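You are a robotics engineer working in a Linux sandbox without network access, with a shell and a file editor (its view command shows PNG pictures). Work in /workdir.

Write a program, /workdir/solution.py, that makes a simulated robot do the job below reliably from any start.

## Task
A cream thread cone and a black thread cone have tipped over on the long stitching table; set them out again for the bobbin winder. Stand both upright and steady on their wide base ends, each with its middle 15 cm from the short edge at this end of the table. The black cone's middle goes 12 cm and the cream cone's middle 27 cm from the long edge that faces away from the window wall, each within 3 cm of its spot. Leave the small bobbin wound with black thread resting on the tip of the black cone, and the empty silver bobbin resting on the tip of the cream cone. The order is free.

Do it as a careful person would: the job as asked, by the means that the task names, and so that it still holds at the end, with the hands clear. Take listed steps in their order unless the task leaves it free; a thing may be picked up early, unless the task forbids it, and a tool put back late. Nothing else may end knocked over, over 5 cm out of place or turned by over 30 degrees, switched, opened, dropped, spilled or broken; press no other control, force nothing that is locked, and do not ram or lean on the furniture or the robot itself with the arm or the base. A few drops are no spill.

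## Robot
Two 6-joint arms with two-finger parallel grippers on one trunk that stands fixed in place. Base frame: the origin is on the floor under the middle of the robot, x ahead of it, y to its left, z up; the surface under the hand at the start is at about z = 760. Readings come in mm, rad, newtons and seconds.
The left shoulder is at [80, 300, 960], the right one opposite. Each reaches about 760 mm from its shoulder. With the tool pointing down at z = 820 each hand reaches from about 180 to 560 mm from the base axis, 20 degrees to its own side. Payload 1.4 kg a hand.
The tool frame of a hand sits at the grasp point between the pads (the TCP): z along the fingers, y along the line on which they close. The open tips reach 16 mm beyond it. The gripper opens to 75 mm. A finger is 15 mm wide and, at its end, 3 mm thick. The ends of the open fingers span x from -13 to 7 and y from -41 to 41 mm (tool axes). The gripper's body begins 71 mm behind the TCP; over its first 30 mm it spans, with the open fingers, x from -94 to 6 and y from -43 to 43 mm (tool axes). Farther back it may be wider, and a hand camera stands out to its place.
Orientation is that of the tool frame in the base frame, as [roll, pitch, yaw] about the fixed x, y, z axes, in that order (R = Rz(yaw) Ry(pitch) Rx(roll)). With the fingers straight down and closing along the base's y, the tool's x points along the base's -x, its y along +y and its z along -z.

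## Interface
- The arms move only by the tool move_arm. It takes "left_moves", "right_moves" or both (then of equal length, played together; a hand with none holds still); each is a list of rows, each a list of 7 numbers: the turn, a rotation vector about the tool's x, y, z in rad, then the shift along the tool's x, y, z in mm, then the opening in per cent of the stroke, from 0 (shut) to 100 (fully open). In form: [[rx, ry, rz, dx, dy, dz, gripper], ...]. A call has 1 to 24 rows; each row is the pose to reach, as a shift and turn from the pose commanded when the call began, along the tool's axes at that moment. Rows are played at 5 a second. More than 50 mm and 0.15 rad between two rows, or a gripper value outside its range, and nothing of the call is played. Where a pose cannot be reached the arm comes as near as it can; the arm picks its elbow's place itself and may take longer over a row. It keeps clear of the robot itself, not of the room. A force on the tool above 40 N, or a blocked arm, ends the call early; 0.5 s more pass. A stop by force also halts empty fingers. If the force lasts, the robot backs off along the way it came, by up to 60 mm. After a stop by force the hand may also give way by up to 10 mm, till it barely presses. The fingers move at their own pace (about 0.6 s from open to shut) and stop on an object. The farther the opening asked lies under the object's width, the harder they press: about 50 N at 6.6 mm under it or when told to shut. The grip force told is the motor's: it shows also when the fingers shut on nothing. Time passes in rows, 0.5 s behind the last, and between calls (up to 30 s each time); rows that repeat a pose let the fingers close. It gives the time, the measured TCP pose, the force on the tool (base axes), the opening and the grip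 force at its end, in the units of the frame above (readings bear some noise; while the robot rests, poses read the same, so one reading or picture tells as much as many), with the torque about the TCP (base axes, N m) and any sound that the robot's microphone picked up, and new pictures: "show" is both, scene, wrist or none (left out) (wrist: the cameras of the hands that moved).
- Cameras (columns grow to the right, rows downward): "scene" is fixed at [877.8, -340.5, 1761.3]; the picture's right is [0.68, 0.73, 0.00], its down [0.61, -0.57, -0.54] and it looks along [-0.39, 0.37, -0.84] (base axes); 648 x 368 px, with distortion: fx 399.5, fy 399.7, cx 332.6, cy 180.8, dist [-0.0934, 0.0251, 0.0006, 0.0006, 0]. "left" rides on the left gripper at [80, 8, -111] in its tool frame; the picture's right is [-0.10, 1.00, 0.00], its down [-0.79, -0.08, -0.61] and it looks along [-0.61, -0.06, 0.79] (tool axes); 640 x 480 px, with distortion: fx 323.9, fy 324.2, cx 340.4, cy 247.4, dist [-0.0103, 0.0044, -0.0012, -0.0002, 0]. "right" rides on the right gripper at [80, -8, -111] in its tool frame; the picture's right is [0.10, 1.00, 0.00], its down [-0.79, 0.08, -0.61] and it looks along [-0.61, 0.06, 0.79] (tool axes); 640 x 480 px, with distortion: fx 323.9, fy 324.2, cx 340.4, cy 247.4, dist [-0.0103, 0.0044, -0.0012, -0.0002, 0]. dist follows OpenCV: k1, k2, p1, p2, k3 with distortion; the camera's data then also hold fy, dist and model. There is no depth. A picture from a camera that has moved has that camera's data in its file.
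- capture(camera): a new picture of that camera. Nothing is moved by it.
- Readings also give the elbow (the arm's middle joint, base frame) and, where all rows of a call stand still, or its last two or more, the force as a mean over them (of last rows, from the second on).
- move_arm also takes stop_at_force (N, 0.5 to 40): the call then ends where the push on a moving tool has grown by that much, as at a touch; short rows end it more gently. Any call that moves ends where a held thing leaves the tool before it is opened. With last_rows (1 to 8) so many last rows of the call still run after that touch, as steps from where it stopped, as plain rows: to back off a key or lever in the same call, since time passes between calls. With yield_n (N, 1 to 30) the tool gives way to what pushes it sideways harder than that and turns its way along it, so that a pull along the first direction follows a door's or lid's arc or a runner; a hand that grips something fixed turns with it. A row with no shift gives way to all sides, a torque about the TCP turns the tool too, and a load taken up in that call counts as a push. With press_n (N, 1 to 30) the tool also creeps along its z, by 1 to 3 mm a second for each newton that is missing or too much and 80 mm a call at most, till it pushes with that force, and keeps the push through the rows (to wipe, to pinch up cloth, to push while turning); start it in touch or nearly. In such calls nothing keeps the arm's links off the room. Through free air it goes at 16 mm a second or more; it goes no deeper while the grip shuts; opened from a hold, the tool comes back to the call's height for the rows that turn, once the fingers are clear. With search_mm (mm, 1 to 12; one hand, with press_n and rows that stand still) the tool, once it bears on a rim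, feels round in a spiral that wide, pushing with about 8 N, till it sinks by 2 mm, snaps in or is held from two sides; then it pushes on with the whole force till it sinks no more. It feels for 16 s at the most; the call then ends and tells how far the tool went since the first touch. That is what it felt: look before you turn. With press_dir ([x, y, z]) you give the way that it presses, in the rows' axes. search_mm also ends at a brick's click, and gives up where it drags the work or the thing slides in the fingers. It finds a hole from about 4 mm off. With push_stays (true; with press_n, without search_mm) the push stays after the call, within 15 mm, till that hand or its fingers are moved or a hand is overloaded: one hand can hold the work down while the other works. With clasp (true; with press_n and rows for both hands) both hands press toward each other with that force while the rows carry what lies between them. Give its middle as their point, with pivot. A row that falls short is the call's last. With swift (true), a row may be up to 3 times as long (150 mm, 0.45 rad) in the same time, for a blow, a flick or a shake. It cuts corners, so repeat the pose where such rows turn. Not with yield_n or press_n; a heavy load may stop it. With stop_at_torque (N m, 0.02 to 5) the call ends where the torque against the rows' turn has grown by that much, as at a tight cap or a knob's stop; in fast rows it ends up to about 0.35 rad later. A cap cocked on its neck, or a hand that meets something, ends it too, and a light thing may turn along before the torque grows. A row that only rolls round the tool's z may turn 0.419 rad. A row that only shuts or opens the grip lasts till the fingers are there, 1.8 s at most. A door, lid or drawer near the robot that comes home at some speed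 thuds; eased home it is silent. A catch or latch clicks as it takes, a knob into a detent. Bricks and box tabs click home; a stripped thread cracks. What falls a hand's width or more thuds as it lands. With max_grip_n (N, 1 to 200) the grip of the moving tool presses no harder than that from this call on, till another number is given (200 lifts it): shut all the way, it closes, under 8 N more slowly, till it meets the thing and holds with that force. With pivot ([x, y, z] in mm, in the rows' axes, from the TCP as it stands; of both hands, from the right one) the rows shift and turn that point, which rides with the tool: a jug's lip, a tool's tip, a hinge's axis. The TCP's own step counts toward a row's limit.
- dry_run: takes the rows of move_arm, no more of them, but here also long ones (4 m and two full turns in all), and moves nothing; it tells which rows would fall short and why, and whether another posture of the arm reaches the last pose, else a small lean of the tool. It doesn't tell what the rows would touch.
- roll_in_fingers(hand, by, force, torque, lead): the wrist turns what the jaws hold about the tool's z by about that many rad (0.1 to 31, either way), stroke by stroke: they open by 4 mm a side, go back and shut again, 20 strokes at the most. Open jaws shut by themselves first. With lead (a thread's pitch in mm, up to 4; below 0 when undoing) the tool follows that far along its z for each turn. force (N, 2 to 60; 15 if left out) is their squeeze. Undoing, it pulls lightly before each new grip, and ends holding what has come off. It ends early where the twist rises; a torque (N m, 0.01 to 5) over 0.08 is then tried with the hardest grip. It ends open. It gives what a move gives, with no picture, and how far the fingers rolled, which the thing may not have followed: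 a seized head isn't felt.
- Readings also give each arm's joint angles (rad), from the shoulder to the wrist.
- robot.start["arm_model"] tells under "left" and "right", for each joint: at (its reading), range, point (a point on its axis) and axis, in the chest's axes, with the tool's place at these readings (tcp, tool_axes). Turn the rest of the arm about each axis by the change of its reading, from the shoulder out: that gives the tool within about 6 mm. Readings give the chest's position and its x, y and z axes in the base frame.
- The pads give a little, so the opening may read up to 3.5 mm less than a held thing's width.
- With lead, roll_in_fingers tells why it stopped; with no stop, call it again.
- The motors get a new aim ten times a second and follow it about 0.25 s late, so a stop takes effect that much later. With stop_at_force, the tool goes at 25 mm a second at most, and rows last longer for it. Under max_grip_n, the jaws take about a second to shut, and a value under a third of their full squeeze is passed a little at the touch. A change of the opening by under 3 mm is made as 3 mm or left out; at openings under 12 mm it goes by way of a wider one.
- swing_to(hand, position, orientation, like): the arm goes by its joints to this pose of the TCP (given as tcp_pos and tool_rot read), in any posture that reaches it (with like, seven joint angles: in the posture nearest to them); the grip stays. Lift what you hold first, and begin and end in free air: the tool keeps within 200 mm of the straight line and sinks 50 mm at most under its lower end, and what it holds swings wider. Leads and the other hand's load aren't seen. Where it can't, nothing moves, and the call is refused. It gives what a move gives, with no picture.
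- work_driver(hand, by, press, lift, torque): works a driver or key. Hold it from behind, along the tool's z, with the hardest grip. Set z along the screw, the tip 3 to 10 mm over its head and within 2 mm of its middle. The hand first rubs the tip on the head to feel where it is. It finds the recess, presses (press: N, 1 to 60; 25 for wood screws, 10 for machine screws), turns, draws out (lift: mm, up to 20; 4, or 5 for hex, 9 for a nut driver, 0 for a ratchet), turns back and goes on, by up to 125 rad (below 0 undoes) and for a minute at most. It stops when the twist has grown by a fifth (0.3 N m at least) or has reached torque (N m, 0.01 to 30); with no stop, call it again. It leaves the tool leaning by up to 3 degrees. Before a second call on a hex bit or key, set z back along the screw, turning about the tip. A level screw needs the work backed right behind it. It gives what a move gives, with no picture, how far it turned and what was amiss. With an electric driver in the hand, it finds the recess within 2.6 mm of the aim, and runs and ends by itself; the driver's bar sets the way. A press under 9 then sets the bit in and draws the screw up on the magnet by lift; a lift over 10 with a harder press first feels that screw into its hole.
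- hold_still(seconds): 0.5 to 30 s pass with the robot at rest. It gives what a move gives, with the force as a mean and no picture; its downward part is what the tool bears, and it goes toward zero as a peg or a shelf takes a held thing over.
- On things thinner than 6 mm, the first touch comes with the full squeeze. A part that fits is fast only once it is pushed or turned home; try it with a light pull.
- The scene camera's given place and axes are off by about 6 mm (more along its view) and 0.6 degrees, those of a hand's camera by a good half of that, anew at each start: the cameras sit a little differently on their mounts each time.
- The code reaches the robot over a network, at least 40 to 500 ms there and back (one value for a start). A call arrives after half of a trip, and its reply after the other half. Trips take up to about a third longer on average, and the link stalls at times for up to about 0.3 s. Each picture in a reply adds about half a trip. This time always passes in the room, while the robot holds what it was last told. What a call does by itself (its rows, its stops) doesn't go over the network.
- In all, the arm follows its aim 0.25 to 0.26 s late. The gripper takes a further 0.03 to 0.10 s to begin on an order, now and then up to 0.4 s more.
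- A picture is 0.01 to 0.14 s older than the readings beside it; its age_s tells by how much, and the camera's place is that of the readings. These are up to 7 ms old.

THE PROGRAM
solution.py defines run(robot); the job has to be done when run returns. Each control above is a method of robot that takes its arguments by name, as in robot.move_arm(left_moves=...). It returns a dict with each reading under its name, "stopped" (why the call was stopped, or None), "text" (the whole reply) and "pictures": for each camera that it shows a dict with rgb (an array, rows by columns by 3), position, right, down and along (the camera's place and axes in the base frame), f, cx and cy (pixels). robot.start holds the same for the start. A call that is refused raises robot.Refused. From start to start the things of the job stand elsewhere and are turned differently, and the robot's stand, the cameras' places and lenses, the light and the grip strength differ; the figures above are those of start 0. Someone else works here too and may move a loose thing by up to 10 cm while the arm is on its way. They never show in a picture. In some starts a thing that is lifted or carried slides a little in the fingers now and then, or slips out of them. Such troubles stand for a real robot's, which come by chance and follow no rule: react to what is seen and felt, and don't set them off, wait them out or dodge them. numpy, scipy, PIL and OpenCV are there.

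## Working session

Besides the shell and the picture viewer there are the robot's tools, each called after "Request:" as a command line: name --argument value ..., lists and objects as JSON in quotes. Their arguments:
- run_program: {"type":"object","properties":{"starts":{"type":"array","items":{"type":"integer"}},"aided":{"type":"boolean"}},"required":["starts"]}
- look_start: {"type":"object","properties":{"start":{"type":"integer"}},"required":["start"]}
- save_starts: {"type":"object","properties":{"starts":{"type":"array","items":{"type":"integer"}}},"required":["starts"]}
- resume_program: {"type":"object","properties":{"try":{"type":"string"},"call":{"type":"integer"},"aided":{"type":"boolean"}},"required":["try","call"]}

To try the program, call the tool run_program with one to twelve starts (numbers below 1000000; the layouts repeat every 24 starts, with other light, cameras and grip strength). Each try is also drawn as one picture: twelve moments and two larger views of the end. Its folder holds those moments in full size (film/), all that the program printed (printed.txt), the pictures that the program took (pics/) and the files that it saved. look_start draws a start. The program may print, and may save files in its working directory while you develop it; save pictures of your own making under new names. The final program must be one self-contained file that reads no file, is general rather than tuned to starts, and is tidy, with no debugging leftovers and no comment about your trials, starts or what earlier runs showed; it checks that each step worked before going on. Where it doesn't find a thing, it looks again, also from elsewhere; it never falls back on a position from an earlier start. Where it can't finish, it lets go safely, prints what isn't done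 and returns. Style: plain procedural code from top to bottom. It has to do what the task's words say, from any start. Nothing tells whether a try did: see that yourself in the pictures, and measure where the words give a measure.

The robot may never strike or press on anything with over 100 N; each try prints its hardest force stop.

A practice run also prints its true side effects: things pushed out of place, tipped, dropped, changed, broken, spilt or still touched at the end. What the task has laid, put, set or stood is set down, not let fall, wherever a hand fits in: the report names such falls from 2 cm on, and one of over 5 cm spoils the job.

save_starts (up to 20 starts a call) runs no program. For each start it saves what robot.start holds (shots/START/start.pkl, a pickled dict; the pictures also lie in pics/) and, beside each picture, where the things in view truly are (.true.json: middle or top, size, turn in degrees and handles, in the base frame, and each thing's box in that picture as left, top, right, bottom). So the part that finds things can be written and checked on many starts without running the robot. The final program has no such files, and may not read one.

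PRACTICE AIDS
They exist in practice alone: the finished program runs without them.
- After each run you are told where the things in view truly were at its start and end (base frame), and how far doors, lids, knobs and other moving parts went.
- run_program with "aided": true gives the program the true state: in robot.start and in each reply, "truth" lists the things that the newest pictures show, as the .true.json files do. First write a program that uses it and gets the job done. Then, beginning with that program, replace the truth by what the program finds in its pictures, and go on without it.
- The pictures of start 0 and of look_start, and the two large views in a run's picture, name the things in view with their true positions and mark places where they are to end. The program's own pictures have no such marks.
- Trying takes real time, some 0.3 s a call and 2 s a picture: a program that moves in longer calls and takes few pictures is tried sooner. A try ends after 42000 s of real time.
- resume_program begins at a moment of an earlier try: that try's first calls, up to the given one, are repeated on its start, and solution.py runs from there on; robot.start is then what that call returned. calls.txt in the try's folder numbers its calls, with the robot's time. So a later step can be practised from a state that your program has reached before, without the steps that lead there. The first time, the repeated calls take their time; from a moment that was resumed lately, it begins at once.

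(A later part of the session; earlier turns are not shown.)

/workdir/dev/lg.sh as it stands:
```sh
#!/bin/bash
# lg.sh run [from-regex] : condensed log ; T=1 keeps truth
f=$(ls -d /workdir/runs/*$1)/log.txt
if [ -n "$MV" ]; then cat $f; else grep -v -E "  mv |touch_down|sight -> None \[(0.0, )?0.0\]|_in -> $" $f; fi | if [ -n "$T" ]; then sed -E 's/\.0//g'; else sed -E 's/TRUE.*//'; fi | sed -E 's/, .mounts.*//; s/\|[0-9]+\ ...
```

Request:
run_program --starts '[141,145,148,153,169,177,173,162,165,172,174,175]' --aided true

```text
start 141: the program ran to its end; ended at 330 s after 207 calls; force stops 0; side effects: none; picture: runs/021_start141/film.png
truly, at the start (base frame, mm): thread cone middle [633.0, 0.0, 787.0], turned -90.0 degrees; thread cone middle [634.0, 115.0, 787.0], turned -90.0 degrees; empty bobbin middle [366.0, -282.0, 766.0], turned -51.0 degrees; bobbin middle [312.0, 62.0, 765.0], turned -111.0 degrees; thread cone middle [685.0, -240.0, 822.0], turned 29.0 degrees; thread cone middle [765.0, -240.0, 822.0], turned 12.0 degrees
truly, at the end (base frame, mm): thread cone middle [404.0, -82.0, 822.0], turned -131.0 degrees; thread cone middle [401.0, 89.0, 822.0], turned -16.0 degrees; empty bobbin middle [405.0, -81.0, 891.0], turned 40.0 degrees; bobbin middle [402.0, 88.0, 890.0], turned -126.0 degrees

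start 145: the program ran to its end; ended at 343 s after 237 calls; force stops 0; side effects: none; picture: runs/021_start145/film.png
truly, at the start (base frame, mm): thread cone middle [633.0, 0.0, 787.0], turned -90.0 degrees; thread cone middle [634.0, 115.0, 787.0], turned -90.0 degrees; empty bobbin middle [658.0, -236.0, 766.0], turned -26.0 degrees; bobbin middle [583.0, 73.0, 765.0], turned 96.0 degrees
truly, at the end (base frame, mm): thread cone middle [389.0, -79.0, 822.0], turned -128.0 degrees; thread cone middle [393.0, 83.0, 822.0], turned -17.0 degrees; empty bobbin middle [391.0, -78.0, 891.0], turned -1.0 degrees; bobbin middle [396.0, 83.0, 890.0], turned 86.0 degrees
Setback: the left arm stopped: stopped in row 1 (left hand): the held thing left the tool; the commanded pose is now the measured one.
Setback: the right arm touches something.

start 148: the program ran to its end; ended at 290 s after 203 calls; force stops 0; side effects: none; picture: runs/021_start148/film.png
truly, at the start (base frame, mm): thread cone middle [633.0, -50.0, 787.0], turned -90.0 degrees; thread cone middle [634.0, 65.0, 787.0], turned -90.0 degrees; empty bobbin middle [629.0, -115.0, 766.0], turned -167.0 degrees; bobbin middle [607.0, 28.0, 765.0], turned -9.0 degrees
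truly, at the end (base frame, mm): thread cone middle [401.0, -127.0, 822.0], turned -134.0 degrees; thread cone middle [410.0, 22.0, 822.0], turned -33.0 degrees; empty bobbin middle [403.0, -126.0, 891.0], turned -176.0 degrees; bobbin middle [411.0, 19.0, 890.0], turned 22.0 degrees

start 153: the program ran to its end; ended at 344 s after 243 calls; force stops 0; side effects: none; picture: runs/021_start153/film.png
truly, at the start (base frame, mm): thread cone middle [621.0, -9.0, 786.0], turned 124.0 degrees; thread cone middle [634.0, 67.0, 786.0], turned -90.0 degrees; empty bobbin middle [682.0, -76.0, 766.0], turned -52.0 degrees; bobbin middle [531.0, -12.0, 765.0], turned -51.0 degrees
truly, at the end (base frame, mm): thread cone middle [404.0, -129.0, 822.0], turned -52.0 degrees; thread cone middle [411.0, 20.0, 822.0], turned -38.0 degrees; empty bobbin middle [404.0, -127.0, 891.0], turned -46.0 degrees; bobbin middle [415.0, 17.0, 890.0], turned -82.0 degrees
Setback: there is no room to take the empty bobbin.

start 169: the program ran to its end; ended at 309 s after 224 calls; force stops 0; side effects: none; picture: runs/021_start169/film.png
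truly, at the start (base frame, mm): thread cone middle [633.0, 0.0, 787.0], turned -90.0 degrees; thread cone middle [634.0, 115.0, 787.0], turned -90.0 degrees; empty bobbin middle [658.0, -236.0, 766.0], turned -26.0 degrees; bobbin middle [583.0, 73.0, 765.0], turned 96.0 degrees
truly, at the end (base frame, mm): thread cone middle [401.0, -76.0, 822.0], turned -129.0 degrees; third stitching row table top top [2450.0, -100.0, 760.0], turned -180.0 degrees; thread cone middle [408.0, 71.0, 822.0], turned -16.0 degrees; empty bobbin middle [404.0, -76.0, 891.0], turned -10.0 degrees; bobbin middle [410.0, 70.0, 890.0], turned 100.0 degrees
Setback: the wound bobbin is not where it was.

start 177: the program ran to its end; ended at 306 s after 240 calls; force stops 0; side effects: none; picture: runs/021_start177/film.png
truly, at the start (base frame, mm): thread cone middle [621.0, -9.0, 786.0], turned 124.0 degrees; thread cone middle [634.0, 67.0, 786.0], turned -90.0 degrees; empty bobbin middle [682.0, -76.0, 766.0], turned -52.0 degrees; bobbin middle [531.0, -12.0, 765.0], turned -51.0 degrees
truly, at the end (base frame, mm): thread cone middle [396.0, -113.0, 822.0], turned -52.0 degrees; thread cone middle [406.0, 24.0, 822.0], turned -16.0 degrees; empty bobbin middle [399.0, -111.0, 891.0], turned -58.0 degrees; bobbin middle [404.0, 24.0, 890.0], turned -74.0 degrees
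Setback: there is no room to take the empty bobbin.

start 173: the program ran to its end; ended at 355 s after 245 calls; force stops 0; side effects: none; picture: runs/021_start173/film.png
truly, at the start (base frame, mm): thread cone middle [633.0, -50.0, 787.0], turned -90.0 degrees; thread cone middle [629.0, 69.0, 787.0], turned -91.0 degrees; empty bobbin middle [672.0, -270.0, 766.0], turned -121.0 degrees; bobbin middle [398.0, -40.0, 765.0], turned -146.0 degrees
truly, at the end (base frame, mm): thread cone middle [398.0, -123.0, 822.0], turned -130.0 degrees; thread cone middle [410.0, 30.0, 822.0], turned -16.0 degrees; empty bobbin middle [400.0, -123.0, 891.0], turned 160.0 degrees; bobbin middle [409.0, 29.0, 890.0], turned -170.0 degrees

start 162: the program ran to its end; ended at 335 s after 260 calls; force stops 0; side effects: none; picture: runs/021_start162/film.png
truly, at the start (base frame, mm): thread cone middle [633.0, -50.0, 787.0], turned -90.0 degrees; thread cone middle [634.0, 63.0, 787.0], turned -90.0 degrees; empty bobbin middle [644.0, -312.0, 766.0], turned -143.0 degrees; bobbin middle [659.0, 98.0, 765.0], turned 27.0 degrees
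truly, at the end (base frame, mm): thread cone middle [402.0, -119.0, 822.0], turned -134.0 degrees; third stitching row table top top [2450.0, -150.0, 760.0], turned -180.0 degrees; thread cone middle [405.0, 37.0, 822.0], turned -25.0 degrees; empty bobbin middle [402.0, -118.0, 891.0], turned -142.0 degrees; bobbin middle [406.0, 37.0, 890.0], turned -43.0 degrees
Setback: there is no room to take the wound bobbin.
Setback: there is no room to take the wound bobbin.

start 165: the program ran to its end; ended at 339 s after 213 calls; force stops 0; side effects: none; picture: runs/021_start165/film.png
truly, at the start (base frame, mm): thread cone middle [633.0, 0.0, 787.0], turned -90.0 degrees; thread cone middle [634.0, 115.0, 787.0], turned -90.0 degrees; empty bobbin middle [366.0, -282.0, 766.0], turned -51.0 degrees; bobbin middle [312.0, 62.0, 765.0], turned -111.0 degrees; thread cone middle [685.0, -240.0, 822.0], turned 29.0 degrees; thread cone middle [765.0, -240.0, 822.0], turned 12.0 degrees
truly, at the end (base frame, mm): thread cone middle [409.0, -84.0, 822.0], turned -137.0 degrees; thread cone middle [414.0, 79.0, 822.0], turned -16.0 degrees; empty bobbin middle [409.0, -84.0, 891.0], turned 43.0 degrees; bobbin middle [414.0, 78.0, 890.0], turned -114.0 degrees

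start 172: the program ran to its end; ended at 449 s after 287 calls; force stops 0; side effects: none; picture: runs/021_start172/film.png
truly, at the start (base frame, mm): thread cone middle [633.0, -50.0, 787.0], turned -90.0 degrees; thread cone middle [634.0, 65.0, 787.0], turned -90.0 degrees; empty bobbin middle [629.0, -115.0, 766.0], turned -167.0 degrees; bobbin middle [607.0, 28.0, 765.0], turned -9.0 degrees
truly, at the end (base frame, mm): thread cone middle [405.0, -126.0, 822.0], turned -136.0 degrees; thread cone middle [397.0, 29.0, 822.0], turned -92.0 degrees; empty bobbin middle [403.0, -125.0, 891.0], turned -175.0 degrees; bobbin middle [400.0, 29.0, 890.0], turned 14.0 degrees
Setback: the black cone stands 20 mm off its spot.
Setback: the right arm stopped: stopped in row 7 (right hand): the held thing left the tool; the commanded pose is now the measured one.
Setback: the right arm stopped: stopped in row 5 (right hand): the held thing left the tool; the commanded pose is now the measured one.

start 174: the program ran to its end; ended at 476 s after 302 calls; force stops 0; side effects: none; picture: runs/021_start174/film.png
truly, at the start (base frame, mm): thread cone middle [633.0, -100.0, 787.0], turned -90.0 degrees; thread cone middle [634.0, 15.0, 787.0], turned -90.0 degrees; empty bobbin middle [579.0, -157.0, 766.0], turned 174.0 degrees; bobbin middle [404.0, -97.0, 765.0], turned -66.0 degrees; thread cone middle [817.0, -340.0, 822.0], turned 29.0 degrees
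truly, at the end (base frame, mm): thread cone middle [398.0, -184.0, 822.0], turned 165.0 degrees; thread cone middle [400.0, -15.0, 822.0], turned -49.0 degrees; empty bobbin middle [402.0, -182.0, 891.0], turned 157.0 degrees; bobbin middle [403.0, -14.0, 890.0], turned -87.0 degrees
Setback: the wound bobbin is not where it was.
Setback: the cream cone stands 25 mm off its spot.
Setback: the left arm stopped: stopped in row 10 (left hand): the held thing left the tool; the commanded pose is now the measured one.
Setback: the right arm stopped: stopped in row 10 (right hand): the held thing left the tool; the commanded pose is now the measured one.

start 175: the program ran to its end; ended at 405 s after 228 calls; force stops 0; side effects: none; picture: runs/021_start175/film.png
truly, at the start (base frame, mm): thread cone middle [633.0, -50.0, 787.0], turned -90.0 degrees; thread cone middle [634.0, 65.0, 787.0], turned -90.0 degrees; empty bobbin middle [477.0, -228.0, 766.0], turned 137.0 degrees; bobbin middle [423.0, 106.0, 765.0], turned -146.0 degrees; thread cone middle [703.0, -290.0, 822.0], turned 29.0 degrees; thread cone middle [783.0, -290.0, 822.0], turned 12.0 degrees
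truly, at the end (base frame, mm): thread cone middle [405.0, -126.0, 822.0], turned -133.0 degrees; thread cone middle [406.0, 21.0, 822.0], turned -19.0 degrees; empty bobbin middle [405.0, -125.0, 891.0], turned 132.0 degrees; bobbin middle [406.0, 22.0, 890.0], turned -169.0 degrees
Setback: the empty bobbin is not where it was.
```

```bash
cd /workdir/dev; grep -n "leant" ../runs/021_start145/log.txt | cut -c1-400; T=1 W=230 ./lg.sh 021_start145 2>/dev/null | grep -n -B22 -A22 "touches something"
```

```text
175:[192|422]       mv right 1 at [ 654.  -233.2  779.7] defl [2.1 0.6 2.4] F [11.6, 1.6, -1.3] q2 0.64 op 48.5 0.0 ('EXTRA', {'the right forearm leant on something, up to 6 N': ''})
90-[163] check_cone === black left
91-[163]   LOOK 25 left check_cone [2] TRUE thread [389, -78, 822] 0; thread [392, 83, 822] 0; empty  [658, -236, 766] 0; bobbin [583, 73, 765] 0
92-[163] sight -> (0.77 [391.4  80.8 828.4] ax [  1   2 100]) moved [-3.3 -0.9  3.2]
93-[163] check_spot === black 17
94-[168]   LOOK 26 scene align_with_scene [] TRUE thread [389, -78, 822] 0; thread [392, 83, 822] 0; empty  [658, -236, 766] 0; bobbin [583, 73, 765] 0
95-[168] align_with_scene -> (True, 'shift', ([15.1,  0.3,  0. ]), 'corner', ([249.7, 195.3, 760. ]), {'black': ([-8.6,  5.1])})
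96-[168] attend_to === wound
97-[168] pick_up === wound ['tip', 'aside']
98-[168] plan_grasp -> wound ['tip', 'aside'] right cost -1.67 [ 649.  -235.2  786.7] head -20 lean 33 op 48 room 27
99-[174]   LOOK 27 right hover_over [18] TRUE thread [389, -78, 822] 0; thread [392, 83, 822] 0; empty  [658, -236, 766] 0; bobbin [583, 73, 765] 0
100-[174] bobbins_in -> (0.80 [ 649.  -236.9  772.6] ax [  2   2 100])
101-[174] take_in -> (['wound'], 'clutter', 9
102-[174] plan_grasp -> wound ['tip', 'aside'] right cost -1.58 [ 644.6 -235.7  782.7] head -12 lean 29 op 48 room 14
103-[178]   LOOK 28 right hover_over [1] TRUE thread [389, -78, 822] 0; thread [392, 83, 822] 0; empty  [658, -236, 766] 0; bobbin [583, 73, 765] 0; thread [1034, -240, 822] 0
104-[178] sight -> (0.74 [ 650.  -236.3  771.7] ax [  2   2 100]) moved [ 1.   0.6 -0.9]
105-[181]   LOOK 29 right reach_round [14] TRUE thread [389, -78, 822] 0; thread [392, 83, 822] 0; empty  [658, -236, 766] 0; bobbin [583, 73, 765] 0; thread [1034, -240, 822] 0
106-[181] sight -> (0.61 [ 650.2 -235.1  770.9] ax [  2   2 100]) moved [ 0.2  1.3 -0.8]
107-[185]   LOOK 30 right reach_round [2] TRUE thread [389, -78, 822] 0; thread [392, 83, 822] 0; empty  [658, -236, 766] 0; bobbin [583, 73, 765] 0; thread [1034, -240, 822] 0
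108-[185] sight -> (0.52 [ 650.1 -234.   769.3] ax [  1   3 100]) moved [-0.1  1.  -1.6]
109-[191]   LOOK 31 right reach_round [3] TRUE thread [389, -78, 822] 0; thread [392, 83, 822] 0; empty  [658, -236, 766] 0; bobbin [583, 73, 765] 0; thread [1034, -240, 822] 0
110-[191] sight -> (0.51 [ 651.7 -234.7  768.4] ax [  1   3 100]) moved [-4.4  0.3  2. ]
111-[191] reach_round -> (00 [ 1.5 -0.5 12.1] ax [-49   1 -87])
112:[192] PRINT Setback: the right arm touches something.
113-[192] recover === 
114-[195] attend_to === empty
115-[195] pick_up === empty ['tip', 'aside']
116-[195] plan_grasp -> empty ['tip', 'aside'] left cost -1.87 [590.7  59.6 780.2] head 12 lean 31 op 48 room 35
117-[205]   LOOK 32 left hover_over [8] TRUE thread [389, -78, 822] 0; thread [392, 83, 822] 0; empty  [658, -236, 766] 0; bobbin [583, 73, 765] 0
118-[205] bobbins_in -> (0.60 [594.7  64.9 759.6] ax [ -4   4 100])
119-[205] take_in -> (['empty'], 'clutter', 5
120-[205] plan_grasp -> empty ['tip', 'aside'] left cost -2.14 [589.8  64.3 769.5] head 12 lean 32 op 48 room 30
121-[210]   LOOK 33 left hover_over [1] TRUE thread [389, -78, 822] 0; thread [392, 83, 822] 0; empty  [658, -236, 766] 0; bobbin [583, 73, 765] 0
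122-[210] sight -> (0.68 [591.9  69.5 764.2] ax [ -3   5 100]) moved [-2.7  4.6  4.6]
123-[212]   LOOK 34 left reach_round [4] TRUE thread [389, -78, 822] 0; thread [392, 83, 822] 0; empty  [658, -236, 766] 0; bobbin [583, 73, 765] 0
124-[212] sight -> (0.64 [591.6  70.2 765.6] ax [ -3   5 100]) moved [-0.3  0.7  1.3]
125-[215]   LOOK 35 left reach_round [1] TRUE thread [389, -78, 822] 0; thread [392, 83, 822] 0; empty  [658, -236, 766] 0; bobbin [583, 73, 765] 0
126-[215] sight -> (0.70 [591.7  71.1 764.8] ax [ -3   5 100]) moved [ 0.   0.9 -0.8]
127-[222]   LOOK 36 left reach_round [2] TRUE thread [389, -78, 822] 0; thread [392, 83, 822] 0; empty  [658, -236, 766] 0; bobbin [583, 73, 765] 0
128-[222] sight -> (0.62 [591.9  68.7 765.1] ax [ -3   5 100]) moved [ 8.4 -1.3 -3.7]
129-[222] reach_round -> (00 [ 1.8 -1.4 12.2] ax [-51   1 -86])
130-[226] name_by_feel -> ('empty', 22.9, 'wound')
131-[229]   LOOK 37 left check_load [7] TRUE thread [389, -78, 822] 0; thread [392, 83, 822] 0; empty  [658, -236, 766] 0; bobbin [582, 75, 791] 0
132-[229] check_load -> ('(00 [ 0.3  1.6 14.7] ax [-50   1 -87])', [(0.66)])
133-[234]   LOOK 38 left check_load [1] TRUE thread [389, -78, 822] 0; thread [392, 83, 822] 0; empty  [658, -236, 766] 0; bobbin [390, 88, 928] 1
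134-[234] check_load -> ('(00 [ 3.5  0.7 10.7] ax [-51   0 -86])', [(0.63)])
```

```bash
cd /workdir/dev; for r in 021_start153 021_start162; do echo == $r; T=0 W=200 ./lg.sh $r 2>/dev/null | grep -E "PRINT|plan_grasp|attend_to|carry|hunt|END" ; done
```

```text
== 021_start153
[27] attend_to === black
[27] plan_grasp -> black ['spot'] left cost -2.42 [644.3  80.7 804.4] head 4 lean 45 op 66 room 7
[41] plan_grasp -> black ['spot'] left cost -2.37 [616.5  65.3 790.9] head 2 lean 48 op 66 room 8
[67] carry -> spot [404.1  46.  837.6] head 54 lean 51
[77] carry -> spot [410.8  26.7 837.9] head 55 lean 50
[93] attend_to === cream
[93] plan_grasp -> cream ['spot'] right cost -3.41 [625.5  -7.5 813.2] head 17 lean 45 op 75 room 41
[99] plan_grasp -> cream ['spot'] right cost -3.67 [609.2   7.6 818.1] head 14 lean 45 op 75 room 32
[126] carry -> spot [ 402.  -129.7  835.8] head -66 lean 58
[145] attend_to === wound
[145] plan_grasp -> wound ['tip', 'aside'] right cost -1.80 [557.1   1.9 777.9] head 28 lean 26 op 48 room 36
[150] plan_grasp -> wound ['tip', 'aside'] right cost -29 [543.7  14.7 788.4] head 36 lean 27 op 48 room 35
[184] carry -> tip [405.5  20.8 909.3] head 4 lean 26
[209] attend_to === empty
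[209] PRINT Setback: there is no room to take the empty bobbin.
[209] attend_to === empty
[209] hunt === empty
[214]   LOOK 36 right hunt [2] TRUE thread [404, -129, 822] 0; thread [411, 20, 822] 0; empty  [682, -76, 766] 0; bobbin [415, 17, 890] 0
[214] plan_grasp -> empty ['tip', 'aside'] right cost -1.28 [682.6 -64.6 812.5] head 20 lean 50 op 48 room 13
[218] plan_grasp -> empty ['tip', 'aside'] right cost -1.42 [679.7 -66.4 808.1] head 20 lean 50 op 48 room 16
[259] carry -> None
[264] carry -> aside [ 498.9 -284.5  777.2] head 4 lean 45
[273] attend_to === empty
[273] plan_grasp -> empty ['tip', 'aside'] right cost -2.28 [ 517.2 -281.7  798.5] head -28 lean 15 op 48 room 41
[278] plan_grasp -> empty ['tip', 'aside'] right cost -2.46 [ 528.2 -279.3  795.2] head -28 lean 19 op 48 room 41
[308] carry -> tip [ 386.8 -126.2  895.2] head -4 lean 20
[343] END {'empty', 'cream', 'wound', 'black'} {'black': 1, 'cream': 1, 'wound': 1, 'empty': 3}
== 021_start162
[26] attend_to === black
[26] plan_grasp -> black ['spot'] left cost -3.43 [628.6  71.3 802.5] head -1 lean 45 op 75 room 40
[40] plan_grasp -> black ['spot'] left cost -3.43 [609.9  71.4 777.6] head 1 lean 45 op 75 room 16
[63] carry -> spot [409.8  44.7 840.5] head 57 lean 46
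[77] attend_to === cream
[77] plan_grasp -> cream ['spot'] right cost -3.12 [620.8 -42.4 775.3] head 3 lean 45 op 75 room 14
[82] plan_grasp -> cream ['spot'] right cost -3.64 [613.8 -39.4 798.8] head 1 lean 45 op 75 room 37
[107] carry -> spot [ 405.4 -124.4  834.3] head -63 lean 51
[122] attend_to === wound
[122] plan_grasp -> wound ['tip', 'aside'] right cost -1.86 [ 633.7 -300.   792. ] head 4 lean 31 op 48 room 33
[128] plan_grasp -> wound ['tip', 'aside'] right cost -24 [ 635.7 -310.   789.9] head -4 lean 32 op 48 room 32
[157] carry -> tip [ 394.  -119.4  907.7] head -4 lean 33
[170] attend_to === wound
[170] hunt === wound
[174]   LOOK 33 right hunt [5] TRUE thread [402, -119, 822] 0; thread [405, 37, 822] 0; empty  [402, -118, 891] 0; bobbin [660, 101, 765] 0
[174] plan_grasp -> wound ['tip', 'aside'] left cost -0.98 [672.3 124.1 778.7] head 12 lean 47 op 48 room 12
[184] PRINT Setback: there is no room to take the wound bobbin.
[184] attend_to === wound
[184] hunt === wound
[188]   LOOK 35 left hunt [7] TRUE thread [402, -119, 822] 0; thread [405, 37, 822] 0; empty  [402, -118, 891] 0; bobbin [660, 101, 765] 0
[188] plan_grasp -> wound ['tip', 'aside'] left cost -1.30 [646.3 110.2 753.4] head -4 lean 35 op 48 room 9
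[191] plan_grasp -> wound ['tip', 'aside'] left cost -11 [650.  112.7 754.4] head -12 lean 35 op 48 room 5
[196] PRINT Setback: there is no room to take the wound bobbin.
[199] attend_to === wound
[199] hunt === wound
[202]   LOOK 38 left hunt [8] TRUE thread [402, -119, 822] 0; thread [405, 37, 822] 0; empty  [402, -118, 891] 0; bobbin [660, 101, 765] 0
[202] plan_grasp -> wound ['tip', 'aside'] left cost -1.15 [648.  110.  755.3] head -4 lean 35 op 48 room 8
[205] plan_grasp -> wound ['tip', 'aside'] left cost -0.82 [651.9 112.4 753.5] head -12 lean 36 op 48 room 4
[210] plan_grasp -> wound ['tip', 'aside'] left cost -03 [665.6 101.  753.2] head 4 lean 44 op 48 room -5
[233] carry -> None
[236] carry -> aside [546.2  76.8 780.3] head -28 lean 45
[247] attend_to === wound
[247] plan_grasp -> wound ['tip', 'aside'] left cost -1.78 [550.3  69.1 759.8] head 44 lean 30 op 48 room 33
[253] plan_grasp -> wound ['tip', 'aside'] left cost -1.96 [550.7  80.7 762.4] head 44 lean 30 op 48 room 27
[296] carry -> tip [401.9  38.5 910.5] head 4 lean 30
[334] END {'wound', 'empty', 'black', 'cream'} {'black': 1, 'cream': 1, 'wound': 5, 'empty': 0}
```

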